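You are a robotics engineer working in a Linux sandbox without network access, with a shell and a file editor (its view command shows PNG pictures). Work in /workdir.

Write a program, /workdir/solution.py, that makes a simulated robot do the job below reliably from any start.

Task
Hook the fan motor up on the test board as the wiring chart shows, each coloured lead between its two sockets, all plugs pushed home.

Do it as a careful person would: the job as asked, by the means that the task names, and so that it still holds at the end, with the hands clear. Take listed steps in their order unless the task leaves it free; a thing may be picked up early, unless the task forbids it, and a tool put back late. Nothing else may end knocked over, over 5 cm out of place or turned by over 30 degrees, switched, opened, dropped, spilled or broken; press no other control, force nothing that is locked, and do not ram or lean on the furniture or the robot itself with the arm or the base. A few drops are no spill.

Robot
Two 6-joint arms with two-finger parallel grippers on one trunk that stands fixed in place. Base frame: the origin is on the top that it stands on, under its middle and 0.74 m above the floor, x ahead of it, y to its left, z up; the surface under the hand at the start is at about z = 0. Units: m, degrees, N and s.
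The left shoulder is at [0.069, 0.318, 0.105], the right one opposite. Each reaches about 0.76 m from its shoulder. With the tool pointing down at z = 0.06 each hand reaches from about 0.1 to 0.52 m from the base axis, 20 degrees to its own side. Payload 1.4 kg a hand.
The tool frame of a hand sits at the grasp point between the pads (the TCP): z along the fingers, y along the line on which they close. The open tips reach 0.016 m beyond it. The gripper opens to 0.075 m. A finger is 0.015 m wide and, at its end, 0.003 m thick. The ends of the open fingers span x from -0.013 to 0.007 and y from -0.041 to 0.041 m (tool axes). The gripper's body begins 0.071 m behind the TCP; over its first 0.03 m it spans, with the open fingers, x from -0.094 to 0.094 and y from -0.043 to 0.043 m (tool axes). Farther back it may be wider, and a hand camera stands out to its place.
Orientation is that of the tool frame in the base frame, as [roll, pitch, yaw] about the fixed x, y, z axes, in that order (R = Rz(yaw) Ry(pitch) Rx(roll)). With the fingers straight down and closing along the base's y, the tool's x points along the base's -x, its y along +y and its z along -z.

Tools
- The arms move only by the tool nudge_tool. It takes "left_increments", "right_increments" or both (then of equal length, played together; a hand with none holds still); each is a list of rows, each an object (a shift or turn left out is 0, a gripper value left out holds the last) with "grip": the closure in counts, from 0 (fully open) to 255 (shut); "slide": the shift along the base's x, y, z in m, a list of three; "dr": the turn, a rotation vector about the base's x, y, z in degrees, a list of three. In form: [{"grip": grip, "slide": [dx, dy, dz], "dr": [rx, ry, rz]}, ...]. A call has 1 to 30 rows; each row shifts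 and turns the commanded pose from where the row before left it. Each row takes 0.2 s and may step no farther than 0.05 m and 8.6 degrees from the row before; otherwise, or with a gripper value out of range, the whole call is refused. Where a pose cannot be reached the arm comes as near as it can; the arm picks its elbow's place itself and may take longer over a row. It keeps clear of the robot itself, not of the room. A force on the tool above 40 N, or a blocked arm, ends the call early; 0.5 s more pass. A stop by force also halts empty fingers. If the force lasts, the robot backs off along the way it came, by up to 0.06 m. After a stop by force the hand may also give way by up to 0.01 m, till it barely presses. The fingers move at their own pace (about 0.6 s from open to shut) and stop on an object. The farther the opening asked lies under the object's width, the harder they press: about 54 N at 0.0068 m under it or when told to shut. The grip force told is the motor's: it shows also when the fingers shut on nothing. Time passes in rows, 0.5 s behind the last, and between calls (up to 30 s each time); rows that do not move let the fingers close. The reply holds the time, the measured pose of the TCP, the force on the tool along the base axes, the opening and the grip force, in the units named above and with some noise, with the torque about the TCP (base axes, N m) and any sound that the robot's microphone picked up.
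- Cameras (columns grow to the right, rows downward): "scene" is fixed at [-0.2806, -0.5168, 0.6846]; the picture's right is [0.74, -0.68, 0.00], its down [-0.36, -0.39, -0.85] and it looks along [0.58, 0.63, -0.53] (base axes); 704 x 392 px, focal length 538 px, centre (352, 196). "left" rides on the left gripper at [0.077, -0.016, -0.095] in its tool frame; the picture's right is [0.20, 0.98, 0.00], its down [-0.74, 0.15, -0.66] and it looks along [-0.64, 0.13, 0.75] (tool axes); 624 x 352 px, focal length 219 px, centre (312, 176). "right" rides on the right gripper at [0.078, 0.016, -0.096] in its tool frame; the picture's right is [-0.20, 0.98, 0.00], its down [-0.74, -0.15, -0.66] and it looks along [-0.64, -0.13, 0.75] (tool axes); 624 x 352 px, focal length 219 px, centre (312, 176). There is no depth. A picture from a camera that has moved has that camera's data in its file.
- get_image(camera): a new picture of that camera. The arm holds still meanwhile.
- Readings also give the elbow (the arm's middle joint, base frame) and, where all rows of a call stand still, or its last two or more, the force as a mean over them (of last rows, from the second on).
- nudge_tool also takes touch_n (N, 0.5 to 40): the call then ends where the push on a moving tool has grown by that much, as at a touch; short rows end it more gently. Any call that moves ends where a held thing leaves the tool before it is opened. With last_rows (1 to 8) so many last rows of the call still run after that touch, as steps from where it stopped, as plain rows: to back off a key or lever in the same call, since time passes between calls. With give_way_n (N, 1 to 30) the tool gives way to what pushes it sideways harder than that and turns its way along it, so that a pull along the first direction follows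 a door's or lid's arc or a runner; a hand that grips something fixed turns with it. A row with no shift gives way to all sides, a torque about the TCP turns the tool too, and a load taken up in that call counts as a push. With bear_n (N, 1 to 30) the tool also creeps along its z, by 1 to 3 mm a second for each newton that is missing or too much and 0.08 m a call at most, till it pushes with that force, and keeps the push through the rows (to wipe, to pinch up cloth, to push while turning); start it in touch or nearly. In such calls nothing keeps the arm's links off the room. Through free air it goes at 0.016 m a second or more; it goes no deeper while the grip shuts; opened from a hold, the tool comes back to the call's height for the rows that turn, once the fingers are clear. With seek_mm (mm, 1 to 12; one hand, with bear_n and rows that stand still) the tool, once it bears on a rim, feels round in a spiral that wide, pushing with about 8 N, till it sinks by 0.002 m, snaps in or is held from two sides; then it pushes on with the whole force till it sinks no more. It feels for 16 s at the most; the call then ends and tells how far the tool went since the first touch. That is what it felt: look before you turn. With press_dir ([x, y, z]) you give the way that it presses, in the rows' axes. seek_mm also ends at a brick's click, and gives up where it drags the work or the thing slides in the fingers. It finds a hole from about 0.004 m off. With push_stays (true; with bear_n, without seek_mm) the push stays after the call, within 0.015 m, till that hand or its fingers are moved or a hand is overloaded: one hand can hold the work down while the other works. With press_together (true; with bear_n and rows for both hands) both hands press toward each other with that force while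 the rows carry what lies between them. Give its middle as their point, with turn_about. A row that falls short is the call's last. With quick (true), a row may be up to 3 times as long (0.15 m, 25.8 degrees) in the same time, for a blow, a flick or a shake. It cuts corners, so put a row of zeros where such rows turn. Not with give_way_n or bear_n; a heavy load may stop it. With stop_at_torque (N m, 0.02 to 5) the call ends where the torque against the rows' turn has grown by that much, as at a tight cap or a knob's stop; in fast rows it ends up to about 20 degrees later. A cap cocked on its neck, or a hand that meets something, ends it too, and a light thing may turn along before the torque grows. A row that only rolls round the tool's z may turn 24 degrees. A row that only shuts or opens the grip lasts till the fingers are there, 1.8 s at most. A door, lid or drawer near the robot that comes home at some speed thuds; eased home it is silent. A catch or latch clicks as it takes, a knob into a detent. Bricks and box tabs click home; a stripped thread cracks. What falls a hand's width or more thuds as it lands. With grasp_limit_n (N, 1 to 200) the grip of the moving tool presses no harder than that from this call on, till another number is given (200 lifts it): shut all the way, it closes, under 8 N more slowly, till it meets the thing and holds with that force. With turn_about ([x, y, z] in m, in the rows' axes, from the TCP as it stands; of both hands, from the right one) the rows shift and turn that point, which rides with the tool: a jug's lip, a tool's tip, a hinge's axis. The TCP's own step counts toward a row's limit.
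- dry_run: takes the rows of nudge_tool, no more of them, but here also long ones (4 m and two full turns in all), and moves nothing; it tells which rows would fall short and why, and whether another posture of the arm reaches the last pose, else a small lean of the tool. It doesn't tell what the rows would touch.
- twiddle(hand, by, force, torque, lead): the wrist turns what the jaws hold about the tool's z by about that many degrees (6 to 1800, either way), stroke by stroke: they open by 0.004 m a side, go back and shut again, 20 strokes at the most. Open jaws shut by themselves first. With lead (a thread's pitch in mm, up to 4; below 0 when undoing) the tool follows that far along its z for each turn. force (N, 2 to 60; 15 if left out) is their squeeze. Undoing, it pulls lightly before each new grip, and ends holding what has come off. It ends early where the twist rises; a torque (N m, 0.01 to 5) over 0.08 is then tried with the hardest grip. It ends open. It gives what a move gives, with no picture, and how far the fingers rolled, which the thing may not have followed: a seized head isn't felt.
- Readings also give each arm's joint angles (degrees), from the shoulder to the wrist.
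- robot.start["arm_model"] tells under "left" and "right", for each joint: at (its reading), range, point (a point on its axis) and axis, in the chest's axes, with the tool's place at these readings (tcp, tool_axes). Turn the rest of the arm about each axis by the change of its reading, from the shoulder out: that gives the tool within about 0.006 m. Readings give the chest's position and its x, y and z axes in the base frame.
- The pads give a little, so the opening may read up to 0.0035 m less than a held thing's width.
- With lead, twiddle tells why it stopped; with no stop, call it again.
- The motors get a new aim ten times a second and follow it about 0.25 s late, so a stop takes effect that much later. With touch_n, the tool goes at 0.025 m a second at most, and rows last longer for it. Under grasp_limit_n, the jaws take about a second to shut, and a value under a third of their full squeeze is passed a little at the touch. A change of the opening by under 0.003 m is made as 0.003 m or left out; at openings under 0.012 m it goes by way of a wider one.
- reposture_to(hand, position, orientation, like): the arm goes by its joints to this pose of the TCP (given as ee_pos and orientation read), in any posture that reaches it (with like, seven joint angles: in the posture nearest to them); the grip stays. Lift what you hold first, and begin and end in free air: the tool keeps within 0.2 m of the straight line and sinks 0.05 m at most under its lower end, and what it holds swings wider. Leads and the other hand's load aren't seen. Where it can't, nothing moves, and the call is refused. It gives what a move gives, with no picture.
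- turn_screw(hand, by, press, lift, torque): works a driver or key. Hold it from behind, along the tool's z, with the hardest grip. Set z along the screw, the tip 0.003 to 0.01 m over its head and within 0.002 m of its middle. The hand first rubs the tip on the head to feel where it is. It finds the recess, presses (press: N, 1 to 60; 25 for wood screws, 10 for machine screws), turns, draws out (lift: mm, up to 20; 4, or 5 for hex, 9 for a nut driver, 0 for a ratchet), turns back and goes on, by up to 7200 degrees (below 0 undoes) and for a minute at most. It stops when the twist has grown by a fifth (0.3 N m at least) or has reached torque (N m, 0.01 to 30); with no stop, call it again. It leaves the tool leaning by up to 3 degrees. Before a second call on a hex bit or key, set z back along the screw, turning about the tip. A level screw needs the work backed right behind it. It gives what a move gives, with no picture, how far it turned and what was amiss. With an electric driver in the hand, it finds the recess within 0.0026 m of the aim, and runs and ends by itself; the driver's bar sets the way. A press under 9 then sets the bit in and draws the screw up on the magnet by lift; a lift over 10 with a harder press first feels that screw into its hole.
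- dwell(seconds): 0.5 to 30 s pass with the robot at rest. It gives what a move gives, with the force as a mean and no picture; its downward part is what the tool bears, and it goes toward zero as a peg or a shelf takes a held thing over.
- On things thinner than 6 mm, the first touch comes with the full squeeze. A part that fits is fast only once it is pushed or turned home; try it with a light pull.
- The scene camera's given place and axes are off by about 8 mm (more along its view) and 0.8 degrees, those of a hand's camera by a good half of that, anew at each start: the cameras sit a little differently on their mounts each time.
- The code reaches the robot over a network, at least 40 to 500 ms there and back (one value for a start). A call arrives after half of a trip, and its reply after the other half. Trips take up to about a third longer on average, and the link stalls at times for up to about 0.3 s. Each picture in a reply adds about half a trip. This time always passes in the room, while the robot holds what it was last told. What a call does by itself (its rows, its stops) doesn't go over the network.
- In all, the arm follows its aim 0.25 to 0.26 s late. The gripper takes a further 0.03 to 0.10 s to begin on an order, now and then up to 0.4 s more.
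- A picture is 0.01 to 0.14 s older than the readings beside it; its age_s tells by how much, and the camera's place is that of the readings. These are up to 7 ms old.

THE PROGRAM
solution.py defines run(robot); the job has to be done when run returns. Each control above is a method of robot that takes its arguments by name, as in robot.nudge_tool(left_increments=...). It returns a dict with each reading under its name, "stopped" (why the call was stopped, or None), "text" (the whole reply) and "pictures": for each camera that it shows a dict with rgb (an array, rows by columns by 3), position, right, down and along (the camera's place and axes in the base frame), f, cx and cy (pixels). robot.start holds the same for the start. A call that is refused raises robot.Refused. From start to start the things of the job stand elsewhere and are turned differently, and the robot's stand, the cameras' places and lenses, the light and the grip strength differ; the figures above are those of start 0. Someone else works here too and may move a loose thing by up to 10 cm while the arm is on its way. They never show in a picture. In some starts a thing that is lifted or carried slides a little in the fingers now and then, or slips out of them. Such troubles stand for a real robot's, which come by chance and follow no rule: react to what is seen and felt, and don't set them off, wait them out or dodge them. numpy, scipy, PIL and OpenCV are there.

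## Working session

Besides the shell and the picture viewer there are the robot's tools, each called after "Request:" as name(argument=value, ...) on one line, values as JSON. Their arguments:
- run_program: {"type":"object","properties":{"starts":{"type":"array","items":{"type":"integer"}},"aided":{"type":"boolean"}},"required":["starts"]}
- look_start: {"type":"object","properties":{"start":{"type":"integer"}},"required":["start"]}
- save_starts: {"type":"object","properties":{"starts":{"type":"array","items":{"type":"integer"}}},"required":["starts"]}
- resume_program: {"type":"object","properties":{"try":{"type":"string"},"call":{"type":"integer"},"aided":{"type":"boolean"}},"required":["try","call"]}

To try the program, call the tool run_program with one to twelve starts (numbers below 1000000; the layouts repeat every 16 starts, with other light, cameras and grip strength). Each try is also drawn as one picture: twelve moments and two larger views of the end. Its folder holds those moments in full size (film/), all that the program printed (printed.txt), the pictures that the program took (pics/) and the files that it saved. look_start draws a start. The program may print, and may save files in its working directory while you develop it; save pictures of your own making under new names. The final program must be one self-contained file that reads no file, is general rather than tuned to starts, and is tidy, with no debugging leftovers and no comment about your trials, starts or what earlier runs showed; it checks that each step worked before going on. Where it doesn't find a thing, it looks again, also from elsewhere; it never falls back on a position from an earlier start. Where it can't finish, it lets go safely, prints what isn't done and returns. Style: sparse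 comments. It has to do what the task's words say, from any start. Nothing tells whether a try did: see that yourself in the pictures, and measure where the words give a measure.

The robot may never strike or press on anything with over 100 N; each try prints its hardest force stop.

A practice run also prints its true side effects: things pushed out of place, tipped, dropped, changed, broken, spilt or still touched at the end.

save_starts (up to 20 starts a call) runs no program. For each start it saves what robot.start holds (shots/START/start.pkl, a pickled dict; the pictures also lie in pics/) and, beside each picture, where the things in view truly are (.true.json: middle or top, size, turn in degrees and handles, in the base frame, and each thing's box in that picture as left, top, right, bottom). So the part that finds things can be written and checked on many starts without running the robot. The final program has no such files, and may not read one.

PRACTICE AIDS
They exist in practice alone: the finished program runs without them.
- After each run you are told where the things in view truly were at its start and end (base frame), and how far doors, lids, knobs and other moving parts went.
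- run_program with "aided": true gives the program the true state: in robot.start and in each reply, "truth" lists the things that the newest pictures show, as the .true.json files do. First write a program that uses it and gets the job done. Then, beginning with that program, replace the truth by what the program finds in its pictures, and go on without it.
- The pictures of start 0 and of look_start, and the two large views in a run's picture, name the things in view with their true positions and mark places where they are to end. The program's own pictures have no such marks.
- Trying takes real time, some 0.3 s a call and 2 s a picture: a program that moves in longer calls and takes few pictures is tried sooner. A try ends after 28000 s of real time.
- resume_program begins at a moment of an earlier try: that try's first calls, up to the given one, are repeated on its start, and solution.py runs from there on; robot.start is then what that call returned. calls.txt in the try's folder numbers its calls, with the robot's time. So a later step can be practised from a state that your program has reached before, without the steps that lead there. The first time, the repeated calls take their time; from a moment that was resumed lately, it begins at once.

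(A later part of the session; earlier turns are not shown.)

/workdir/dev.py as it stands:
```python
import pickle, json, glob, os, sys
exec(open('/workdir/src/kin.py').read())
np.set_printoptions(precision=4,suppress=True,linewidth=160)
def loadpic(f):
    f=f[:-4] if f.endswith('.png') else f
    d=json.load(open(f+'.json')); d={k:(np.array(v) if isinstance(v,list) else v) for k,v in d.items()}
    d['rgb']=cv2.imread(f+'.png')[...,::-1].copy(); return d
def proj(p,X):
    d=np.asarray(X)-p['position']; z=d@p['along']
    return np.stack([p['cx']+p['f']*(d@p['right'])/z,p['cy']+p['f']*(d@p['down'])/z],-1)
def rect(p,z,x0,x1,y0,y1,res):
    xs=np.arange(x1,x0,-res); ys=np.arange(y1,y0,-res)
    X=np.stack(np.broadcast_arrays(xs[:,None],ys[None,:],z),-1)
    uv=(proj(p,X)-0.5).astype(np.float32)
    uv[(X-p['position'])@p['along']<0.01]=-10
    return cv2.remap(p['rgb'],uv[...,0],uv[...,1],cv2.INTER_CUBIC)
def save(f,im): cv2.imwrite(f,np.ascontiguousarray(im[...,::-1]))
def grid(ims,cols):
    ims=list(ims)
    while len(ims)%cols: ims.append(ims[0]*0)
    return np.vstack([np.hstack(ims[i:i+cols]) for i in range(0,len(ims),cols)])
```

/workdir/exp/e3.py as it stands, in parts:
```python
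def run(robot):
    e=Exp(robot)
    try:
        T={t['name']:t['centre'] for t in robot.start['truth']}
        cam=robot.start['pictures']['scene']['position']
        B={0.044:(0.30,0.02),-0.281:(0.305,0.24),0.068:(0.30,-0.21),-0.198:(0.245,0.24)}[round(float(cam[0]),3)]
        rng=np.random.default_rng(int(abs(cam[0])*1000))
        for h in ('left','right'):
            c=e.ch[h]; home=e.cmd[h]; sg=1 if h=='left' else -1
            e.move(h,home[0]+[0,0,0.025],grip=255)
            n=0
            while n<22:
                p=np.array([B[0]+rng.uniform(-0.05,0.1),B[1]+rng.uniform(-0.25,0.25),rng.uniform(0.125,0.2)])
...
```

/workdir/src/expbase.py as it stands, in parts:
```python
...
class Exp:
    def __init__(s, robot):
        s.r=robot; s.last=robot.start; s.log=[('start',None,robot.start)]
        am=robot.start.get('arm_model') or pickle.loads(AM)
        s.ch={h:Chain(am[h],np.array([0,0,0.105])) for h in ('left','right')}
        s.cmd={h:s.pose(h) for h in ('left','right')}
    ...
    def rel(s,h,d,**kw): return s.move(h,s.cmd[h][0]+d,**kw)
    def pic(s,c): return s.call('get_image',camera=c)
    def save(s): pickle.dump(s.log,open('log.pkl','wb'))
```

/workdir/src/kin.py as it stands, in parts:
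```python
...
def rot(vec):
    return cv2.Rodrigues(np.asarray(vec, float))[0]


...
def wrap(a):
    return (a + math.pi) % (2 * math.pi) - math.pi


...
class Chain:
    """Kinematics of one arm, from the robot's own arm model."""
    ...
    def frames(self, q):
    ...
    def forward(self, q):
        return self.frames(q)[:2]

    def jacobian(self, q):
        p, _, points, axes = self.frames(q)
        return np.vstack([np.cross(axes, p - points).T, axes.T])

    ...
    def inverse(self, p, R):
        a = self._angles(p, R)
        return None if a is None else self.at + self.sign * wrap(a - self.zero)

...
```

Request:
run_program(starts=[8,0,3], aided=true)

```text
start 8: the program ran to its end; ended at 197 s after 96 calls; force stops 0; side effects: none; picture: runs/005_start8/film.png
truly, at the start (base frame, m): brown patch lead middle [0.34, 0.397, 0.003]; brown banana plug middle [0.315, 0.284, 0.007], turned -8.0 degrees; brown banana plug middle [0.352, 0.282, 0.007], turned -176.0 degrees; blue patch lead middle [0.184, -0.321, 0.003]; blue banana plug middle [0.174, -0.206, 0.007], turned -178.0 degrees; blue banana plug middle [0.212, -0.209, 0.007], turned -6.0 degrees; white patch lead middle [0.502, 0.38, 0.003]; white banana plug middle [0.495, 0.265, 0.007], turned 1.0 degrees; white banana plug middle [0.533, 0.268, 0.007], turned -166.0 degrees; yellow patch lead middle [0.467, -0.339, 0.003]; yellow banana plug middle [0.509, -0.231, 0.007], turned 153.0 degrees; yellow banana plug middle [0.542, -0.25, 0.007], turned -32.0 degrees; red patch lead middle [0.192, 0.284, 0.003]; red banana plug middle [0.151, 0.176, 0.007], turned -12.0 degrees; red banana plug middle [0.188, 0.168, 0.007], turned 170.0 degrees; black patch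 lead middle [0.428, 0.429, 0.003]
truly, at the end (base frame, m): brown patch lead middle [0.34, 0.397, 0.003]; brown banana plug middle [0.315, 0.284, 0.007], turned -8.0 degrees; brown banana plug middle [0.352, 0.282, 0.007], turned -176.0 degrees; blue patch lead middle [0.184, -0.321, 0.003]; blue banana plug middle [0.174, -0.206, 0.007], turned -178.0 degrees; blue banana plug middle [0.212, -0.209, 0.007], turned -6.0 degrees; white patch lead middle [0.502, 0.38, 0.003]; white banana plug middle [0.495, 0.265, 0.007], turned 1.0 degrees; white banana plug middle [0.533, 0.268, 0.007], turned -166.0 degrees; yellow patch lead middle [0.467, -0.339, 0.003]; yellow banana plug middle [0.509, -0.231, 0.007], turned 153.0 degrees; yellow banana plug middle [0.542, -0.25, 0.007], turned -32.0 degrees; red patch lead middle [0.192, 0.284, 0.003]; red banana plug middle [0.151, 0.176, 0.007], turned -12.0 degrees; red banana plug middle [0.188, 0.168, 0.007], turned 170.0 degrees; black patch lead middle [0.428, 0.429, 0.003]
 
#63  r t=136.4 p[ 290.6 -146.5  186.7] e[ 1.4  0.3 -1.4] r[0.1 0.8 0.2] dq[-0.38  0.92 -0.5   0.48 -0.59 -0.42] F[3.0, 0.3, 2.3] op 0.0 gf 45.0 
#65  r t=138.7 p[ 268.8 -206.8  177.2] e[ 4.4 -0.8  0.6] r[-0.2 -0.2 -0.1] dq[-0.22  0.78 -0.69 -0.18  0.2  -0.17] F[2.8, 0.7, 2.3] op 0.0 gf 45.5 
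#67  r t=143.8 p[359.8  85.6 133.3] e[ 0.5 -0.3  3.3] r[ 1.1 -0.4  0. ] dq[-0.21 -1.67  2.4  -1.79 -0.45 -0.12] F[-5.9, -6.8, -4.1] op 0.0 gf 45.0 
#69  r t=147.6 p[313.4 -32.3 130.2] e[-2.8  1.8 -3.3] r[-0.1  1.1  0.5] dq[ 0.17  0.59 -0.07  0.3  -0.76 -0.16] F[4.2, 4.4, 3.4] op 0.0 gf 44.9 
#71  r t=150.6 p[ 380.8 -117.8  129.2] e[-0.7 -0.7 -4.4] r[-0.7  1.3 -0.3] dq[ 0.06  0.97 -0.47  0.79  0.33  0.31] F[3.8, 2.1, 1.9] op 0.0 gf 45.0 
#73  r t=155.9 p[269.2  29.8 138. ] e[-1.9 -4.4  0.3] r[-0.2  0.3  0.1] dq[-0.18 -0.77  0.73  0.32 -0.3  -0.19] F[-1.7, -2.8, -0.6] op 0.0 gf 45.5 
#75  r t=159.2 p[303.6  39.9 146.7] e[-0.7  0.1  1.9] r[ 0.4 -0.7 -0.4] dq[ 0.29 -0.77  0.77 -0.74  0.61  0.42] F[-2.1, -1.4, -1.3] op 0.0 gf 45.5 
#77  r t=162.6 p[ 340.1 -163.7  176.1] e[ 1.3  0.2 -0.8] r[-0.1  0.4 -0.4] dq[ 0.    0.55 -0.39  0.14  0.16  0.41] F[3.1, 1.3, 2.4] op 0.0 gf 45.6 
#79  r t=168.5 p[329.4  56.  138.9] e[-0.1 -2.4  1.2] r[ 0.6 -0.1  0.3] dq[-0.29 -1.25  1.7  -1.21 -0.45 -0.52] F[-2.7, -5.3, -2.8] op 0.0 gf 45.6 
#81  r t=171.4 p[259.6 -35.2 196.6] e[ 5.1  3.5 -0.2] r[ 0.2 -0.6 -0.4] dq[-0.2   0.83 -0.71 -0.57  0.45  0.06] F[1.9, 3.6, 2.2] op 0.0 gf 45.4 
#83  r t=175.1 p[330.5 -18.8 194.4] e[-2.8 -2.5  1.3] r[-0.1 -0.1 -0.5] dq[ 0.14 -0.82  0.76  0.07  0.35  0.56] F[-4.3, -2.9, -3.4] op 0.0 gf 45.6 
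#85  r t=179.2 p[252.6 -56.9 131.2] e[ 0.5 -0.3 -2.1] r[-0.6  0.3 -0.6] dq[ 0.14  0.45 -0.12  0.13  0.56  0.48] F[2.0, 2.0, 1.7] op 0.0 gf 45.8 
#87  r t=181.9 p[267.3 -89.8 143.3] e[-1.8 -0.  -0.6] r[ 0.7 -0.1 -0.1] dq[-0.03 -0.82  1.02 -0.8  -0.4   0.22] F[-3.9, -1.2, -2.6] op 0.0 gf 45.1 
#89  r t=185.3 p[333.8  36.  127.3] e[-2.9 -4.9  1.3] r[0.1 0.2 0.3] dq[-0.25 -1.29  1.56 -0.17 -0.47 -0.43] F[-3.2, -5.0, -1.9] op 0.0 gf 45.5 
#91  r t=188.8 p[264.  -74.3 136.3] e[-0.1 -2.  -1.7] r[-0.5  0.8  0.1] dq[-0.47  0.44 -0.28  0.68 -0.56 -0.41] F[0.0, 0.4, 0.6] op 0.0 gf 45.2 
#93  r t=192.8 p[331.7  55.  145.4] e[ 1.3 -3.4  2.7] r[ 0.5 -0.6 -0.6] dq[-0.31 -1.27  1.45 -0.94  0.29  0.23] F[-3.6, -4.6, -3.1] op 0.0 gf 45.6 
#95  r t=197.1 p[ 400.  -295.4  115.5] e[ 2.  -0.7 -4.2] r[-0.2  0.1  0.4] dq[ 0.03  0.54  0.18 -0.62  0.21 -0.37] F[1.5, 0.6, 0.0] op 0.0 gf 45.0

start 0: the program ran to its end; ended at 192 s after 95 calls; force stops 0; side effects: none; picture: runs/005_start0/film.png
truly, at the start (base frame, m): brown patch lead middle [0.314, 0.638, 0.003]; brown banana plug middle [0.318, 0.522, 0.007], turned 7.0 degrees; brown banana plug middle [0.355, 0.53, 0.007], turned -161.0 degrees; blue patch lead middle [0.19, -0.098, 0.003]; blue banana plug middle [0.162, 0.014, 0.007], turned -172.0 degrees; blue banana plug middle [0.2, 0.017, 0.007], turned 3.0 degrees; white patch lead middle [0.501, 0.595, 0.003]; white banana plug middle [0.507, 0.48, 0.007], turned 8.0 degrees; white banana plug middle [0.544, 0.488, 0.007], turned -160.0 degrees; yellow patch lead middle [0.539, -0.155, 0.003]; yellow banana plug middle [0.456, -0.075, 0.007], turned -143.0 degrees; yellow banana plug middle [0.487, -0.052, 0.007], turned 35.0 degrees; red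 patch lead middle [0.154, 0.573, 0.003]; red banana plug middle [0.204, 0.469, 0.007], turned 35.0 degrees; red banana plug middle [0.236, 0.491, 0.007], turned -144.0 degrees; black patch lead middle [0.441, 0.638, 0.003]
truly, at the end (base frame, m): brown patch lead middle [0.314, 0.638, 0.003]; brown banana plug middle [0.318, 0.522, 0.007], turned 7.0 degrees; brown banana plug middle [0.355, 0.53, 0.007], turned -161.0 degrees; blue patch lead middle [0.19, -0.098, 0.003]; blue banana plug middle [0.162, 0.014, 0.007], turned -172.0 degrees; blue banana plug middle [0.2, 0.017, 0.007], turned 3.0 degrees; white patch lead middle [0.501, 0.595, 0.003]; white banana plug middle [0.507, 0.48, 0.007], turned 8.0 degrees; white banana plug middle [0.544, 0.488, 0.007], turned -160.0 degrees; yellow patch lead middle [0.539, -0.155, 0.003]; yellow banana plug middle [0.456, -0.075, 0.007], turned -143.0 degrees; yellow banana plug middle [0.487, -0.052, 0.007], turned 35.0 degrees; red patch lead middle [0.154, 0.573, 0.003]; red banana plug middle [0.204, 0.469, 0.007], turned 35.0 degrees; red banana plug middle [0.236, 0.491, 0.007], turned -144.0 degrees; black patch lead middle [0.441, 0.638, 0.003]
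61.2  65.2 155.7] e[-0.4  0.6  3.9] r[ 0.3 -0.9 -0.5] dq[ 0.31 -0.85  0.67 -0.73  0.76  0.58] F[-3.0, -2.9, -1.3] op 0.0749 gf 0.1 
#64  r t=137.4 p[277.  117.8 171.1] e[ 1.7  0.8 -7.1] r[-0.9  0.6  0.2] dq[-0.23  1.13 -0.4   0.18 -0.31 -0.37] F[0.3, -1.4, -1.8] op 0.0749 gf 0.1 
#66  r t=143.2 p[391.  122.1 138.4] e[-2.2 -1.   5.4] r[ 0.2 -0.4 -0.1] dq[ 0.16 -1.23  1.07 -0.31  0.25  0.18] F[-1.5, -1.0, -0.6] op 0.0749 gf 0.1 
#68  r t=147.7 p[259.4  95.3 161.9] e[ 2.3  2.4 -6.5] r[-0.4  0.3  0.4] dq[-0.18  1.   -0.1  -0.45 -0.26 -0.5 ] F[2.6, 1.6, -0.2] op 0.0749 gf 0.2 
#70  r t=150.3 p[291.6  77.5 174.1] e[-2.8  1.2 -6. ] r[-1.2  0.8  0.9] dq[ 0.29  1.05 -0.52  0.84 -0.39 -0.5 ] F[2.7, 4.9, 2.5] op 0.0749 gf 0.0 
#72  r t=152.7 p[311.4 110.8 152.9] e[ 0.1 -3.3  6. ] r[ 0.4 -0.   0.4] dq[-0.33 -1.05  0.28  0.21 -0.56 -0.6 ] F[-0.2, -2.2, 1.6] op 0.0749 gf 0.0 
#74  r t=156.8 p[305.3  64.1 154.4] e[ 1.5  2.9 -6.1] r[-0.5  0.1 -0.5] dq[ 0.24  1.   -0.1  -0.51  0.6   0.57] F[1.7, 3.4, -0.1] op 0.0749 gf 0.0 
#76  r t=159.0 p[276.6 104.5 157.5] e[ 2.  -2.3 -6.3] r[-1.4  0.1 -0.1] dq[-0.16  0.82 -0.23  0.73  0.44 -0.39] F[3.5, 4.3, 1.9] op 0.0749 gf 0.0 
#78  r t=162.3 p[359.7 136.  132.7] e[-2.8  1.   3.5] r[ 0.9 -0.5  1. ] dq[ 0.19 -1.53  2.15 -1.65 -0.53 -0.59] F[-5.5, -6.2, -3.4] op 0.0749 gf 0.1 
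#80  r t=165.0 p[312.  111.7 172.1] e[ 3.9  4.6 -5.3] r[0.1 0.  0.4] dq[-0.22  1.18 -0.52 -0.79 -0.37 -0.47] F[3.5, 4.8, 2.5] op 0.0749 gf 0.1 
#82  r t=168.0 p[264.4 104.3 117.5] e[ 1.  -1.3 -7.7] r[-1.4  0.8  0.3] dq[-0.32  1.16 -0.38  0.61 -0.48 -0.44] F[1.5, 4.9, 2.4] op 0.0749 gf 0.0 
#84  r t=171.9 p[283.8  15.6 176.4] e[-0.5  0.7 -4.3] r[-0.9  0.3 -0.3] dq[ 0.33  0.74 -0.18  0.34  0.57  0.3 ] F[1.4, 5.2, 0.7] op 0.0749 gf 0.1 
#86  r t=176.5 p[296.4 134.7 170.7] e[ 2.5 -1.8  3.3] r[ 0.5 -0.5 -1. ] dq[-0.22 -1.11  1.32 -1.05  0.54  0.62] F[-3.1, -7.0, -4.3] op 0.0749 gf 0.0 
#88  r t=180.3 p[258.5  96.8 164.3] e[ 0.8 -0.2 -6.6] r[-1.2  1.1  0.3] dq[-0.33  1.39 -0.9   1.   -0.67 -0.36] F[2.9, 5.9, 1.9] op 0.0749 gf 0.1 
#90  r t=184.6 p[326.1  84.1 180.8] e[-1.2  0.4  2.9] r[ 0.4 -0.4 -0.5] dq[ 0.23 -0.79  0.75 -0.69  0.38  0.62] F[-0.7, -1.4, -0.2] op 0.0749 gf 0.1 
#92  r t=187.4 p[356.4  72.9 158.2] e[-1.9  1.2 -7.7] r[-0.9  0.7  0.5] dq[ 0.28  0.9  -0.    0.32 -0.01 -0.23] F[7.9, 7.9, 4.1] op 0.0749 gf 0.1 
#94  r t=191.6 p[ 400.9 -294.1  122.4] e[2.3 1.2 2. ] r[ 0.3 -1.2  0.4] dq[ 0.1  -0.62  0.23 -0.81 -0.28 -0.3 ] F[-1.7, 0.5, 0.2] op 0.0749 gf 0.1

start 3: the program ran to its end; ended at 177 s after 95 calls; force stops 0; side effects: none; picture: runs/005_start3/film.png
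truly, at the start (base frame, m): brown patch lead middle [0.347, 0.178, 0.003]; brown banana plug middle [0.324, 0.065, 0.007], turned -7.0 degrees; brown banana plug middle [0.362, 0.064, 0.007], turned -174.0 degrees; blue patch lead middle [0.189, -0.56, 0.003]; blue banana plug middle [0.182, -0.445, 0.007], turned -179.0 degrees; blue banana plug middle [0.22, -0.449, 0.007], turned -8.0 degrees; white patch lead middle [0.517, 0.215, 0.004]; white banana plug middle [0.531, 0.1, 0.006], turned -172.0 degrees; white banana plug middle [0.564, 0.111, 0.007], turned -164.0 degrees; yellow patch lead middle [0.439, -0.578, 0.003]; yellow banana plug middle [0.432, -0.463, 0.007], turned 175.0 degrees; yellow banana plug middle [0.47, -0.467, 0.007], turned -7.0 degrees; red patch lead middle [0.239, 0.14, 0.003]; red banana plug middle [0.178, 0.042, 0.007], turned -23.0 degrees; red banana plug middle [0.213, 0.027, 0.007], turned 159.0 degrees; black patch lead middle [0.463, 0.204, 0.004]
truly, at the end (base frame, m): brown patch lead middle [0.347, 0.178, 0.003]; brown banana plug middle [0.324, 0.065, 0.007], turned -7.0 degrees; brown banana plug middle [0.362, 0.064, 0.007], turned -174.0 degrees; blue patch lead middle [0.189, -0.56, 0.003]; blue banana plug middle [0.182, -0.445, 0.007], turned -179.0 degrees; blue banana plug middle [0.22, -0.449, 0.007], turned -8.0 degrees; white patch lead middle [0.517, 0.215, 0.004]; white banana plug middle [0.531, 0.1, 0.006], turned -172.0 degrees; white banana plug middle [0.564, 0.111, 0.007], turned -164.0 degrees; yellow patch lead middle [0.439, -0.578, 0.003]; yellow banana plug middle [0.432, -0.463, 0.007], turned 175.0 degrees; yellow banana plug middle [0.47, -0.467, 0.007], turned -7.0 degrees; red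 patch lead middle [0.239, 0.14, 0.003]; red banana plug middle [0.178, 0.042, 0.007], turned -23.0 degrees; red banana plug middle [0.213, 0.027, 0.007], turned 159.0 degrees; black patch lead middle [0.463, 0.204, 0.004]
4.8] e[ 0.2 -0.1 -1.2] r[-0.3 -0.4 -0.3] dq[ 0.12 -0.41  0.69 -0.81  0.27  0.43] F[-2.7, 2.1, -3.0] op 0.0 gf 36.0 
#64  r t=115.4 p[ 269.8 -259.1  182.3] e[-1.8 -0.1 -0.2] r[0.1 1.  0.3] dq[-0.31  0.42 -0.47  0.86 -0.62 -0.35] F[3.0, -1.2, 3.1] op 0.0 gf 37.1 
#66  r t=118.7 p[ 255.5 -236.6  131.2] e[-1.4 -0.9 -0.6] r[-0.5  0.5 -0.6] dq[ 0.25  0.14 -0.08  0.46  0.64  0.65] F[1.7, 0.8, 1.8] op 0.0 gf 36.5 
#68  r t=121.9 p[ 273.2 -118.2  159.5] e[ 0.3 -0.2 -1.5] r[ 0.9 -0.4  0.2] dq[-0.29 -0.87  1.27 -1.32 -0.49 -0.5 ] F[-2.7, -3.0, -3.1] op 0.0 gf 36.3 
#70  r t=124.5 p[ 260.9 -169.3  162.8] e[-2.4  2.  -0.2] r[-0.1  1.1  0.8] dq[ 0.28  0.6  -0.58  0.78 -0.72 -0.35] F[1.1, 2.1, 2.3] op 0.0 gf 36.5 
#72  r t=127.0 p[ 264.8 -125.9  135.3] e[ 0.6 -1.  -1.3] r[-0.  -1.1 -0.3] dq[ 0.1  -0.84  1.07 -1.07  0.64  0.39] F[-3.0, -2.1, -2.6] op 0.0 gf 36.8 
#74  r t=130.0 p[ 299.8 -260.2  132.3] e[ 3.4 -1.5 -2.3] r[-0.6 -0.4  0.6] dq[ 0.09  0.47 -0.04 -0.8   0.58 -0.52] F[4.0, 0.8, 1.3] op 0.0 gf 35.8 
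#76  r t=132.9 p[ 355.9 -277.1  158.9] e[-1.3 -1.8 -2.4] r[-0.6 -0.6  0.6] dq[-0.16 -0.6   1.03 -0.97  0.45 -0.74] F[-4.1, 3.2, -3.1] op 0.0 gf 36.2 
#78  r t=138.3 p[ 368.2 -159.5  156.6] e[-5.5 -3.2 -0.6] r[ 0.5  0.9 -0.6] dq[-0.51 -0.85  1.22  0.29 -0.77  0.21] F[-3.9, -2.0, -1.7] op 0.0 gf 36.5 
#80  r t=141.9 p[ 249.9 -155.8  151.3] e[-0.2 -2.  -0.7] r[-0.2  0.7  0.5] dq[-0.84  0.19 -0.18  0.46 -1.   -1.02] F[2.0, 0.4, 3.2] op 0.0 gf 36.8 
#82  r t=148.4 p[ 326.1 -362.6  166. ] e[ 0.9 -0.6 -1.8] r[-0.6 -0.  -0.2] dq[ 0.29 -0.09  0.46 -0.75  0.56  0.46] F[-3.3, 2.6, -2.8] op 0.0 gf 36.6 
#84  r t=153.8 p[ 361.3 -142.9  130.2] e[-4.3 -3.3 -0.1] r[0.4 0.8 0.2] dq[-0.49 -0.7   0.95  0.3  -0.81 -0.52] F[-4.5, -3.7, -2.6] op 0.0 gf 36.4 
#86  r t=157.5 p[ 325.7 -296.6  123.6] e[ 0.1  0.5 -1.9] r[-0.   0.7  0.9] dq[-0.19  0.6  -0.19  0.21 -0.72 -0.86] F[2.0, 1.0, 2.1] op 0.0 gf 36.9 
#88  r t=161.9 p[ 321.1 -216.6  149.6] e[ 0.9 -3.7 -2.5] r[-0.3 -0.5 -1. ] dq[-0.53 -0.53  1.09 -1.07  0.5   0.43] F[-2.9, -1.5, -2.1] op 0.0 gf 36.4 
#90  r t=168.6 p[ 262.7 -108.9  150.8] e[-2.1 -2.5 -0.9] r[0.2 0.6 0.2] dq[-0.4  -0.47  0.63  0.03 -0.66 -0.54] F[-0.1, -1.5, -0.2] op 0.0 gf 36.6 
#92  r t=174.6 p[ 261.3 -352.5  159.9] e[ 2.3 -1.1 -1.3] r[-0.3  0.2 -0.3] dq[ 0.26  0.56 -0.08 -0.48  0.52  0.45] F[2.5, 0.8, 0.9] op 0.0 gf 36.1 
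#94  r t=177.2 p[ 234.4 -498.4  115.8] e[ 3.9  1.8 -2.9] r[ 0.3 -0.8  0.5] dq[ 0.4  -0.02  0.55 -0.9  -0.76 -0.11] F[-3.0, 3.2, -2.9] op 0.0 gf 36.6
```

```bash
cd /workdir; cat > tmp/det.py <<'E'
exec(open('dev.py').read())
from scipy import ndimage
from scipy.optimize import least_squares
NAMES='N L IN 1 2 3 A B COM LOW MID HI RUN AUX'.split()
SOCK=np.array([[0,y,0] for y in(.154,.118,.054,.018,-.018,-.054,-.118,-.154)]+[[.12,y,0] for y in(.09,.054,.018,-.018,-.054,-.09)])
TINT=np.array([-.15]*2+[0]*4+[-.9]*2+[.33]*6)
def cam(p): return p['position'],Rotation.from_matrix(np.c_[p['right'],p['down'],p['along']]).as_matrix()
def pr(c,R,p,X):
    d=(X-c)@R; return np.stack([p['cx']+p['f']*d[...,0]/d[...,2],p['cy']+p['f']*d[...,1]/d[...,2]],-1)
def ring(r0,r1,res,a0=None,a1=None):
    n=int(0.0135/res); y,x=np.mgrid[-n:n+1,-n:n+1]*res; r=np.hypot(x,y)
    k=np.clip((r-r0)/res+.5,0,1)*np.clip((r1-r)/res+.5,0,1)
    if a0 is not None: k*=abs(wrap(np.arctan2(y,x)-a0))<a1
    return (k/k.sum()).astype(np.float32)
SECT=[ring(.0098,.0118,.001,a,.5)-ring(.0045,.0068,.001,a,.6) for a in np.arange(8)*np.pi/4]
def discs(p,B):
    c,R=cam(p); res=.001
    xs=np.arange(B[0]-.08,B[0]+.2,res); ys=np.arange(B[1]-.23,B[1]+.23,res)
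    X=np.stack(np.broadcast_arrays(xs[:,None],ys[None,:],B[2]),-1)
    uv=(pr(c,R,p,X)-.5).astype(np.float32); uv[(X-c)@R[:,2]<.01]=-10
    L=np.log(p['rgb'].astype(np.float32)+8)
    im=cv2.remap(L,uv[...,0],uv[...,1],cv2.INTER_LINEAR,borderMode=cv2.BORDER_CONSTANT,borderValue=(2.,2.,2.))
    g=im.mean(2)
    S=np.sort([cv2.filter2D(g,-1,k) for k in SECT],0)
    r=np.minimum(S[0]*1.5,S[2])
    pk=np.argwhere((r==ndimage.maximum_filter(r,15))&(r>.2))
    tint=cv2.filter2D(im[...,2]-im[...,0],-1,ring(.0098,.0118,.001))
    out=[]
    a=np.arange(24)*np.pi/12; dirs=np.c_[np.cos(a),np.sin(a),0*a]; rs=np.arange(.0052,.0115,.0003)
    G=L.mean(2); G=np.exp(G)
    for i,j in pk:
        x=X[i,j].copy()
        for it in range(2):
            u=(pr(c,R,p,x+dirs[:,None]*rs[None,:,None])-.5).astype(np.float32)
            pf=cv2.remap(G,u[...,0],u[...,1],cv2.INTER_LINEAR)
            d=np.maximum(np.diff(pf,axis=1),0)**3+1e-9; rr=(d*(rs[1:]-.00015)).sum(1)/d.sum(1)
            A=np.c_[np.ones(24),dirs[:,:2],np.cos(2*a),np.sin(2*a)]; s=np.linalg.lstsq(A,rr,rcond=None)[0]
            x[:2]+=s[1:3]
        out.append((*pr(c,R,p,x),tint[i,j],r[i,j],s[0],np.std(rr-A@s),*x[:2]))
    return np.array(out).reshape(-1,8)
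def match(p,B,D):
    c0,R0=cam(p); W=SOCK+B; best=(-1e9,None,None)
    sig=np.array([.012]*3+[.07]*3)
    f=lambda x: pr(c0+x[:3],rot(x[3:])@R0,p,W)
    for d in range(len(D)):
        for s in range(14):
            if np.linalg.norm(D[d,6:8]-W[s,:2])>.05 or abs(D[d,2]-TINT[s])>.35: continue
            x=np.zeros(6); pairs=[(d,s)]
            for it in range(5):
                u=f(x); J=np.stack([(f(x+e*1e-5)-u)/1e-5 for e in np.eye(6)],-1)
                di,si=np.array(pairs).T; A=J[si].reshape(-1,6)/.7; r=(D[di,:2]-u[si]).ravel()/.7
                C=np.linalg.inv(A.T@A+np.diag(sig**-2.)); x=x+C@(A.T@r-x/sig**2); u=f(x)
                S=J@C@J.transpose(0,2,1)+np.eye(2)*1.5; dd=D[:,None,:2]-u[None]
                m=np.einsum('dsi,sij,dsj->ds',dd,np.linalg.inv(S),dd)+1e3*(abs(D[:,2,None]-TINT)>.35)+1e3*((W-c0)@R0[:,2]<.02)
                pairs=[(i,j) for i,j in enumerate(m.argmin(1)) if m[i,j]<10 and m[:,j].argmin()==i] or pairs
            sc=sum(8-m[i,j]/2 for i,j in pairs)-((x/sig)**2).sum()/2
            if sc>best[0]: best=(sc,pairs,x)
    return best
if __name__=='__main__':
    data={}
    for st,B in [(8,(.30,.02)),(0,(.305,.24)),(3,(.30,-.21))]:
        B=np.array([*B,.045]); log=pickle.load(open(f'runs/005_start{st}/log.pkl','rb')); ims=[]
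        for k,(n,kw,o) in enumerate(log):
            if n!='get_image': continue
            h=kw['camera']; p=o['pictures'][h]; D=discs(p,B)
            if len(D)==0: continue
            sc,pairs,x=match(p,B,D)
            if pairs is None: continue
            im=p['rgb'].copy()
            for d in D: cv2.circle(im,(int(d[0]),int(d[1])),3,(255,0,0),-1)
            for i,j in pairs: cv2.putText(im,NAMES[j],(int(D[i,0]),int(D[i,1])),0,.6,(0,255,0),2)
            ims.append(cv2.resize(im,None,fx=.5,fy=.5,interpolation=cv2.INTER_AREA))
            if len(pairs)>=4: data.setdefault((st,h),[]).append(dict(p={k:v for k,v in p.items() if k!='rgb'},read=log[k-1][2],obs=[(j,D[i]) for i,j in pairs],B=B,am=log[0][2]['arm_model'][h],k=k))
        save(f'tmp/det{st}.png',grid(ims[::2],5))
    pickle.dump(data,open('tmp/data.pkl','wb'))
    A=np.array([d for v in data.values() for o in v for j,d in o['obs']]); print(len(A),np.percentile(A[:,3:6],[5,50,95],axis=0))
E
time python3 tmp/det.py
```

```text
1377 [[0.3851 0.0069 0.0001]
 [0.9472 0.0084 0.0001]
 [1.2882 0.0096 0.0003]]
real	0m16.344s
user	0m15.751s
sys	0m0.679s
```

View /workdir/tmp/det0.png

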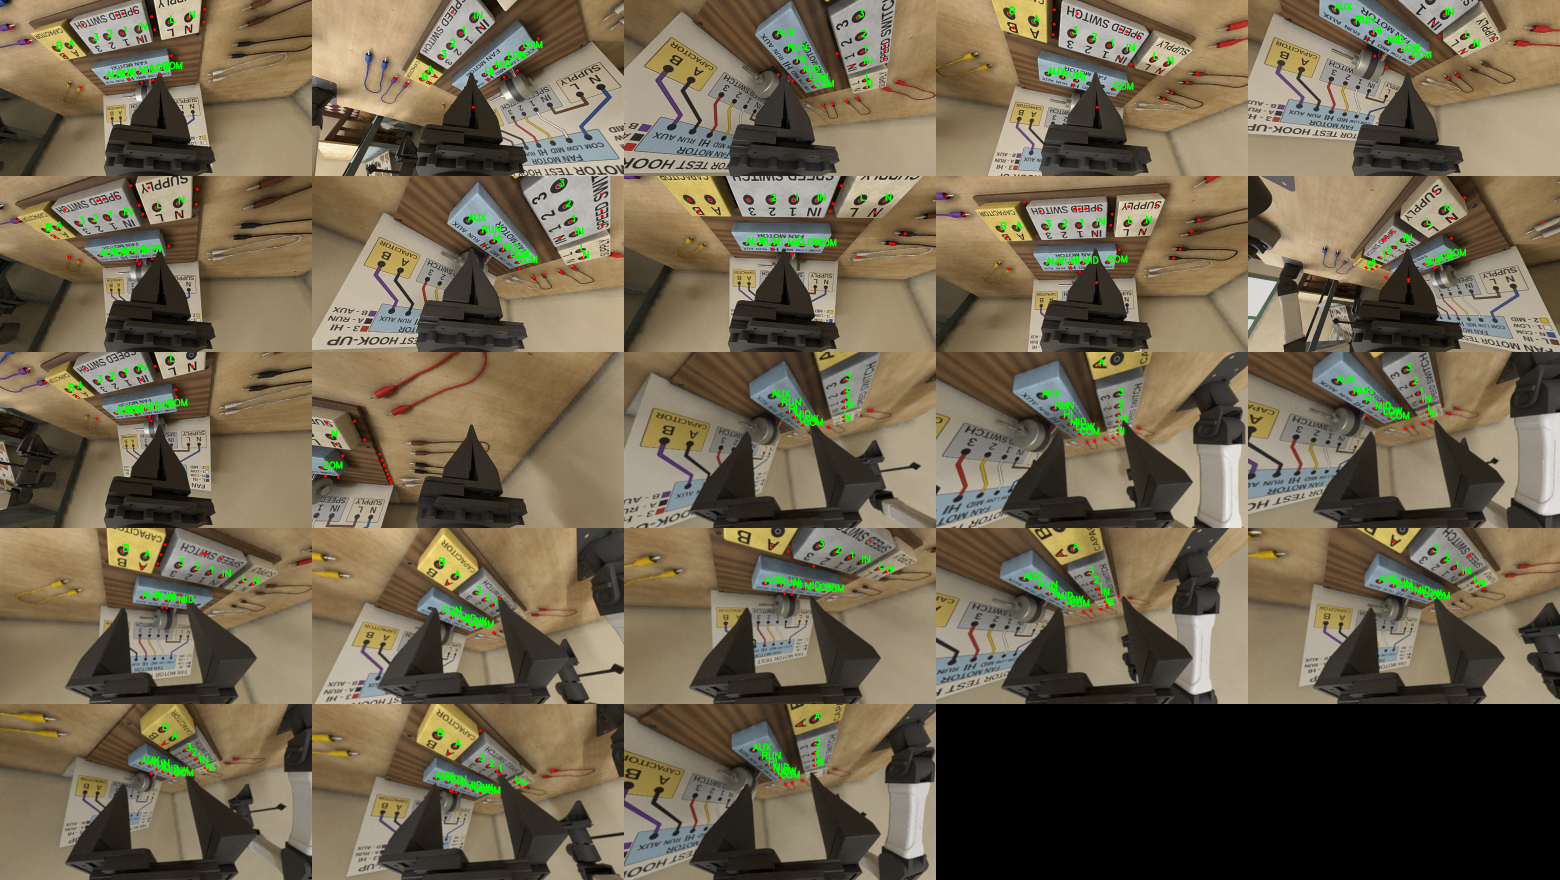

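```bash
cd /workdir; cat > tmp/ba.py <<'E'
exec(open('tmp/det.py').read().split("if __name__")[0])
data=pickle.load(open('tmp/data.pkl','rb'))
# per-picture PnP + shared geometry
def pnp(o,S,k1=0,fs=1):
    p=o['p']; c0,R0=cam(p); idx=[j for j,d in o['obs']]; uv=np.array([d[:2] for j,d in o['obs']])
    def res(x):
        d=(S[idx]+o['B']-c0-x[:3])@(rot(x[3:])@R0); n=d[:,:2]/d[:,2:]; n=n*(1+k1*(n**2).sum(1,keepdims=True))
        return (n*p['f']*fs+[p['cx'],p['cy']]-uv).ravel()
    r=least_squares(res,o.get('x',np.zeros(6)),method='lm'); o['x']=r.x
    return r.fun
for key,v in data.items():
    v=[o for o in v if len(o['obs'])>=9]
    def f(z):
        S=SOCK.copy(); S[8:]+=z[:3]*1e-3; S[:2,1]+=z[3]*1e-3; S[6:8,1]+=z[4]*1e-3
        return np.concatenate([pnp(o,S,z[5]*.01,1+z[6]*.01) for o in v])
    r=least_squares(f,np.zeros(7),loss='soft_l1',f_scale=.3,diff_step=None,jac=lambda z:np.stack([(f(z+e*.02)-f(z-e*.02))/.04 for e in np.eye(7)],1),max_nfev=6)
    print(key,len(v),r.x.round(2),'rms0',np.median(abs(f(np.zeros(7))))*1.48,'rms',np.median(abs(r.fun))*1.48)
E
time python3 tmp/ba.py
```

```text
(8, 'left') 16 [-1.88 -5.98 -0.14  0.04  0.05  0.   -0.  ] rms0 0.6070959336325665 rms 0.02898596337163241
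(8, 'right') 20 [-2.44 -6.75  7.95  0.37 -0.24 -0.53  0.05] rms0 0.4015830705998974 rms 0.08706921771591851
(0, 'left') 21 [-1.83 -5.79  0.    0.35  0.41  0.1   0.1 ] rms0 0.7276687372421267 rms 0.05652722090045472
(0, 'right') 22 [-2.7  -6.16 15.92 -0.17 -0.1   0.06  0.13] rms0 0.35722942752737563 rms 0.06865778661721095
(3, 'left') 9 [-1.88 -6.46 -1.74 -0.02 -0.68  0.47  0.36] rms0 0.5131168309351258 rms 0.047324116062367805
(3, 'right') 14 [-1.84 -5.72 -3.86 -0.09  0.52  0.02 -0.13] rms0 0.49477134178299254 rms 0.05906642277166781
real	0m10.074s
user	0m10.114s
sys	0m0.048s
```

```bash
cd /workdir; sed -i 's/\[\[.12,y,0\] for y in(.09/[[.118,y-.006,0] for y in(.09/' tmp/det.py; python3 tmp/det.py; cat > tmp/ba2.py <<'E'
exec(open('tmp/det.py').read().split("if __name__")[0])
data=pickle.load(open('tmp/data.pkl','rb'))
def rpy(a): return Rotation.from_euler('xyz',a,degrees=True).as_matrix()
def grav(c,q):
    p,R,pts,ax=c.frames(q)
    ms=[(1.2,(pts[1]+pts[2])/2,1),(1.0,(pts[2]+pts[3])/2,2),(.45,pts[3],3),(.4,pts[4],4),(.9,p+R@[-.04,0,-.1],5)]
    return np.array([sum(m*np.cross(x-pts[j],[0,0,-9.81])@ax[j] for m,x,l in ms if l>=j) for j in range(6)])
for (st,h),v in data.items():
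    v=[o for o in v if len(o['obs'])>=6 and len({j>7 for j,d in o['obs']})==2]
    c=Chain(v[0]['am'],np.array([0,0,.105]))
    log=pickle.load(open(f'runs/005_start{st}/log.pkl','rb'))
    for o in v:
        c0,R0=cam(o['p']); rd=o['read']; pm=np.array(rd[h+'_ee_pos']); Rm=rpy(rd[h+'_orientation'])
        o['m']=(Rm.T@(c0-pm),Rm.T@R0)
    mp=np.mean([o['m'][0] for o in v],0); mR=Rotation.from_matrix([o['m'][1] for o in v]).mean().as_matrix()
    print(st,h,len(v),'mount',mp*1000,np.std([o['m'][0] for o in v],0)*1000,mR.T.ravel())
    for o in v:
        c0,R0=cam(o['p']); R=R0@mR.T; p=c0-R@mp; o['q']=c.inverse(p,R); o['g']=grav(c,o['q'])
        prev=[x[2] for x in log[:o['k']-1] if 'left_ee_pos' in x[2]][-1]
        o['dir']=np.sign(o['q']-np.radians(prev[h+'_joint angles'])[c.used])
        o['idx']=[j for j,d in o['obs']]; o['uv']=np.array([d[:2] for j,d in o['obs']])
    for mode in range(4):
        def res(x):
            out=[]
            for o in v:
                dq=x[:6]+(mode>0)*x[15:21]*o['g']+(mode>1)*x[21:27]*np.tanh(o['g']/.1)+(mode>2)*x[27:33]*o['dir']
                p,R=c.forward(o['q']+dq)
                out.append((pr(p+R@(mp+x[6:9]),R@rot(x[9:12])@mR,o['p'],SOCK[o['idx']]+o['B']+x[12:15])-o['uv']).ravel())
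            return np.concatenate(out+[x/np.array([.05]*6+[.005]*3+[.01]*3+[.03]*3+[.02]*18)*.5])
        r=least_squares(res,np.zeros(33),loss='soft_l1',f_scale=.5); x=r.x
        d=lambda a:np.degrees(a).round(2)
        print('  ',mode,'rms',round(np.median(abs(r.fun[:-33]))*1.48,2),*(['off',d(x[:6]),'cam',(x[6:9]*1e3).round(1),d(x[9:12]),'B',(x[12:15]*1e3).round(1),'\n        flex',d(x[15:21]),'bl',d(x[21:27]),'dir',d(x[27:])] if mode==3 else []))
E
time python3 tmp/ba2.py
```

```text
1375 [[0.3881 0.0069 0.0001]
 [0.9547 0.0084 0.0001]
 [1.2893 0.0096 0.0003]]
8 left 20 mount [ 77.8281 -14.9906 -96.8856] [0.2267 0.1668 0.1299] [ 0.2031  0.9792  0.0008 -0.7392  0.1538 -0.6557 -0.6421  0.1325  0.7551]
   0 rms 0.5
   1 rms 0.44
   2 rms 0.44
   3 rms 0.2 off [-0.18 -0.59 -0.25  0.29  0.25 -2.84] cam [ 2.4 -7.8 -7.1] [-0.   -0.24  0.2 ] B [-15.  10.   7.] 
        flex [ 0.    0.06  0.07 -0.   -0.32  0.02] bl [-0.   -0.09 -0.04  2.65  0.15  0.22] dir [-0.16 -0.06 -0.   -0.04 -0.08 -0.04]
8 right 22 mount [ 78.1798  15.2464 -97.0073] [0.1354 0.1617 0.1641] [-0.2038  0.979  -0.001  -0.7388 -0.1545 -0.656  -0.6424 -0.133   0.7547]
   0 rms 0.71
   1 rms 0.65
   2 rms 0.58
   3 rms 0.29 off [ 0.81 -0.64  1.24  2.1   2.43 -1.28] cam [ 4.   5.5 -3.9] [ 0.41 -0.47 -0.14] B [-14.9   3.2   3.4] 
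        flex [ 0.    0.06 -0.1   0.31  0.11 -0.01] bl [-0.   -0.1   0.18 -0.16  0.11 -0.06] dir [-0.16 -0.12 -0.05 -0.03 -0.04  0.  ]
0 left 22 mount [ 76.8409 -14.7052 -95.6094] [0.1525 0.1643 0.1346] [ 0.2028  0.9792 -0.0009 -0.7382  0.1523 -0.6572 -0.6434  0.134   0.7537]
   0 rms 0.38
   1 rms 0.29
   2 rms 0.3
   3 rms 0.11 off [ 0.4  -0.23  0.72 -1.9   1.95  2.47] cam [  6.7  -5.1 -11.1] [ 0.35 -0.32  0.01] B [ -3.7 -12.3  -1.1] 
        flex [ 0.    0.01 -0.07  0.4  -0.66 -0.01] bl [-0.   -0.04  0.11  0.41  0.17 -0.13] dir [-0.16 -0.01 -0.03 -0.04 -0.1  -0.04]
0 right 22 mount [ 78.2137  15.2525 -97.0441] [0.1207 0.168  0.1656] [-0.2023  0.9793  0.     -0.7377 -0.1524 -0.6578 -0.6441 -0.1331  0.7532]
   0 rms 0.74
   1 rms 0.66
   2 rms 0.65
   3 rms 0.3 off [-0.93 -0.24  2.34  0.32 -3.31 -3.82] cam [-0.2  3.4  4.8] [ 0.33 -0.08 -0.18] B [-12.8 -14.2   0.7] 
        flex [-0.    0.05 -0.34  0.65 -0.65  0.01] bl [ 0.   -0.04  0.3   0.05  0.25  0.05] dir [-0.16 -0.04  0.03 -0.01 -0.02 -0.08]
3 left 22 mount [ 78.7346 -15.1573 -96.0938] [0.1705 0.1476 0.1627] [ 0.2027  0.9792 -0.0003 -0.7395  0.1529 -0.6556 -0.6419  0.1331  0.7551]
   0 rms 0.56
   1 rms 0.49
   2 rms 0.49
   3 rms 0.28 off [ 0.18 -0.16 -1.07 -1.73  1.01 -0.27] cam [-2.  -3.9 -7.3] [ 0.07 -0.46  0.11] B [8.9 1.6 1.8] 
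        flex [-0.    0.03  0.13 -0.08  0.16  0.01] bl [ 0.   -0.03 -0.16 -0.27  0.12  0.13] dir [-0.15 -0.02  0.   -0.   -0.07 -0.12]
3 right 21 mount [ 78.1704  15.2343 -96.9892] [0.1751 0.1248 0.1531] [-0.2032  0.9791 -0.0009 -0.7386 -0.1539 -0.6563 -0.6427 -0.1327  0.7545]
   0 rms 0.95
   1 rms 0.93
   2 rms 1.2
   3 rms 1.5 off [ -0.23   0.19 -36.9   21.34  -0.74  -2.48] cam [ -0.9   6.8 -13.1] [ 1.22  2.12 -0.2 ] B [-21.9  31.9  62.3] 
        flex [ 0.   -0.15  4.6  -7.36  4.57 -0.06] bl [ 0.    0.03 -0.5  -6.46 -2.23 -0.77] dir [-0.23  0.55 -0.06 -0.14 -0.16 -1.08]
real	0m35.556s
user	0m57.603s
sys	0m0.148s
```

```bash
cd /workdir
cat > tmp/k.py <<'E'
exec(open('dev.py').read())
def rpy(a): return Rotation.from_euler('xyz',a,degrees=True).as_matrix()
for st in (8,0,3):
  log=pickle.load(open(f'runs/005_start{st}/log.pkl','rb')); s=log[0][2]
  for h in('left','right'):
    c=Chain(s['arm_model'][h],np.array([0,0,.105])); p=np.array(s[h+'_ee_pos']); R=rpy(s[h+'_orientation']); T=[];D=[];G=[];S=[]
    qp=c.inverse(p,R)
    for n,kw,o in log[1:]:
        if n!='nudge_tool' or h+'_increments' not in kw: continue
        for r in kw[h+'_increments']:
            p=p+r['slide']; R=rot(np.radians(r.get('dr',[0,0,0])))@R
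        if kw[h+'_increments'][-1]['slide']!=[0,0,0]: continue
        q=c.inverse(np.array(o[h+'_ee_pos']),rpy(o[h+'_orientation'])); qc=c.inverse(p,R)
        if q is None: continue
        T.append(c.jacobian(q).T@np.r_[o[h+'_ft_force'],o[h+'_moment']]); D.append(q-qc); S.append(np.sign(qc-qp)); qp=qc
    T=np.array(T);D=np.array(D);S=np.array(S)
    print(st,h,'K',[round(np.polyfit(D[:,j],T[:,j],1)[0],1) for j in range(6)],'corr',[round(np.corrcoef(D[:,j],T[:,j])[0,1],2) for j in range(6)])
    print('     lag',np.degrees(np.median(-D*S,0)).round(2),'sd',np.degrees((-D*S).std(0)).round(2),'mean',np.degrees(D.mean(0)).round(2))
E
python3 tmp/k.py | sed 's/np.float64//g'
```

```text
8 left K [(33.4), (-27.5), (141.0), (-55.0), (-1.1), (7.9)] corr [(0.48), (-0.58), (0.89), (-0.42), (-0.08), (0.52)]
     lag [0.16 0.74 0.48 0.4  0.43 0.47] sd [0.19 0.24 0.33 0.25 0.18 0.24] mean [ 0.13 -0.16  0.21  0.02  0.04  0.07]
8 right K [(44.1), (-37.6), (93.2), (-57.5), (2.9), (6.5)] corr [(0.47), (-0.93), (0.9), (-0.57), (0.21), (0.32)]
     lag [0.17 0.77 0.53 0.57 0.45 0.41] sd [0.16 0.3  0.58 0.42 0.16 0.19] mean [-0.1  -0.06  0.3  -0.24 -0.11 -0.06]
0 left K [(23.8), (-38.8), (96.5), (-27.9), (-2.8), (11.4)] corr [(0.6), (-0.86), (0.91), (-0.35), (-0.24), (0.6)]
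     lag [0.28 0.47 0.56 0.59 0.66 0.38] sd [0.15 0.24 0.27 0.26 0.23 0.17] mean [ 0.02  0.12  0.07  0.02 -0.08  0.06]
0 right K [(41.3), (-25.5), (99.7), (-28.1), (2.9), (9.8)] corr [(0.46), (-0.59), (0.75), (-0.26), (0.2), (0.61)]
     lag [0.23 1.   0.52 0.61 0.48 0.5 ] sd [0.08 0.33 0.63 0.42 0.18 0.15] mean [-0.01 -0.01  0.32 -0.11 -0.09 -0.15]
3 left K [(27.3), (-35.1), (80.1), (-32.8), (-0.8), (8.8)] corr [(0.42), (-0.82), (0.71), (-0.33), (-0.08), (0.51)]
     lag [0.28 0.83 0.64 0.78 0.57 0.43] sd [0.12 0.41 0.66 0.52 0.2  0.17] mean [-0.01  0.17  0.04  0.06 -0.09  0.05]
3 right K [(27.6), (-31.6), (106.5), (-33.8), (-0.9), (7.2)] corr [(0.51), (-0.81), (0.91), (-0.56), (-0.06), (0.58)]
     lag [0.27 0.5  0.54 0.54 0.6  0.48] sd [0.22 0.27 0.39 0.41 0.19 0.23] mean [-0.07 -0.05  0.33 -0.16 -0.14 -0.15]
```

```bash
cd /workdir; cat > tmp/g.py <<'E'
exec(open('dev.py').read())
p=loadpic('shots/0/pics/000_scene')
def ray(u,v):
    u,v=180+u/4,30+v/4
    return p['along']+p['right']*(u-p['cx'])/p['f']+p['down']*(v-p['cy'])/p['f']
def hit(u,v,ax,val):
    d=ray(u,v); return p['position']+d*(val-p['position'][ax])/d[ax]
N=hit(352,630,2,.045); Bs=hit(724,869,2,.045); B=(N+Bs)/2; B[2]=0; print(B,N-Bs)
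BL=hit(636,516,2,0.0); BR=hit(1147,780,2,0.0); print('chart bottom',BL-B,BR-B,'top',hit(800,88,1,BL[1])-B,hit(1372,262,1,BR[1])-B)
print('stand',hit(1255,622,1,BR[1])-B)
print('board',[hit(*u,2,.01)-B for u in [(245,688),(706,1015),(1110,762),(640,516)]], hit(706,1028,2,0)-B)
print('supply',[hit(*u,2,.045)-B for u in [(274,643),(360,702),(460,655),(378,600)]])
print('switch',[hit(*u,2,.045)-B for u in [(380,716),(557,836),(664,775),(482,664)]])
print('cap',[hit(*u,2,.045)-B for u in [(584,854),(694,930),(803,868),(694,797)]],hit(694,978,1,hit(694,930,2,.045)[1])-B)
print('fan',[hit(*u,2,.045)-B for u in [(512,612),(783,776),(878,724),(604,572)]])
for x in (.19,.2,.21,.22): print('motor',x,hit(921,632,0,B[0]+x)-B,hit(790,498,0,B[0]+x)-B,hit(722,550,0,B[0]+x)-B)
print('foot',hit(797,668,2,.01)-B,hit(858,640,2,.01)-B)
p=loadpic('shots/8/pics/000_scene')
def ray(u,v): return p['along']+p['right']*(u-p['cx'])/p['f']+p['down']*(v-p['cy'])/p['f']
print('table8',[hit(*u,2,0) for u in [(176,118),(322,0),(647,232)]])
E
python3 tmp/g.py
```

```text
[0.3028 0.2495 0.    ] [-0.0019  0.3121  0.    ]
chart bottom [0.2701 0.2154 0.    ] [ 0.2715 -0.213   0.    ] top [0.4179 0.2154 0.2638] [ 0.4176 -0.213   0.2656]
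stand [ 0.3583 -0.213   0.0674]
board [array([-0.0536,  0.1941,  0.01  ]), array([-0.0513, -0.1995,  0.01  ]), array([ 0.2581, -0.1964,  0.01  ]), array([0.2596, 0.1993, 0.01  ])] [-0.0498 -0.1979  0.    ]
supply [array([-0.0424,  0.1743,  0.045 ]), array([-0.0424,  0.0892,  0.045 ]), array([0.0282, 0.0915, 0.045 ]), array([0.0305, 0.1744, 0.045 ])]
switch [array([-0.0426,  0.0703,  0.045 ]), array([-0.0419, -0.0797,  0.045 ]), array([ 0.0334, -0.0761,  0.045 ]), array([0.0314, 0.0753, 0.045 ])]
cap [array([-0.0416, -0.1003,  0.045 ]), array([-0.042 , -0.1809,  0.045 ]), array([ 0.03  , -0.1817,  0.045 ]), array([ 0.0315, -0.1013,  0.045 ])] [-0.0419 -0.1809  0.0158]
fan [array([0.0803, 0.1095, 0.045 ]), array([ 0.0785, -0.1187,  0.045 ]), array([ 0.1511, -0.1184,  0.045 ]), array([0.1515, 0.1094, 0.045 ])]
motor 0.19 [ 0.19   -0.1114  0.0842] [ 0.19  -0.009  0.127] [0.19   0.0461 0.0715]
motor 0.2 [ 0.2    -0.1029  0.0764] [0.2    0.0008 0.1198] [0.2    0.0566 0.0635]
motor 0.21 [ 0.21   -0.0945  0.0686] [0.21   0.0106 0.1126] [0.21   0.0671 0.0556]
motor 0.22 [ 0.22   -0.086   0.0609] [0.22   0.0203 0.1054] [0.22   0.0776 0.0477]
foot [ 0.2002 -0.0088  0.01  ] [ 0.2503 -0.011   0.01  ]
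table8 [array([-0.0464,  0.6322,  0.    ]), array([0.565 , 0.6333, 0.    ]), array([ 0.7515, -0.5882,  0.    ])]
```

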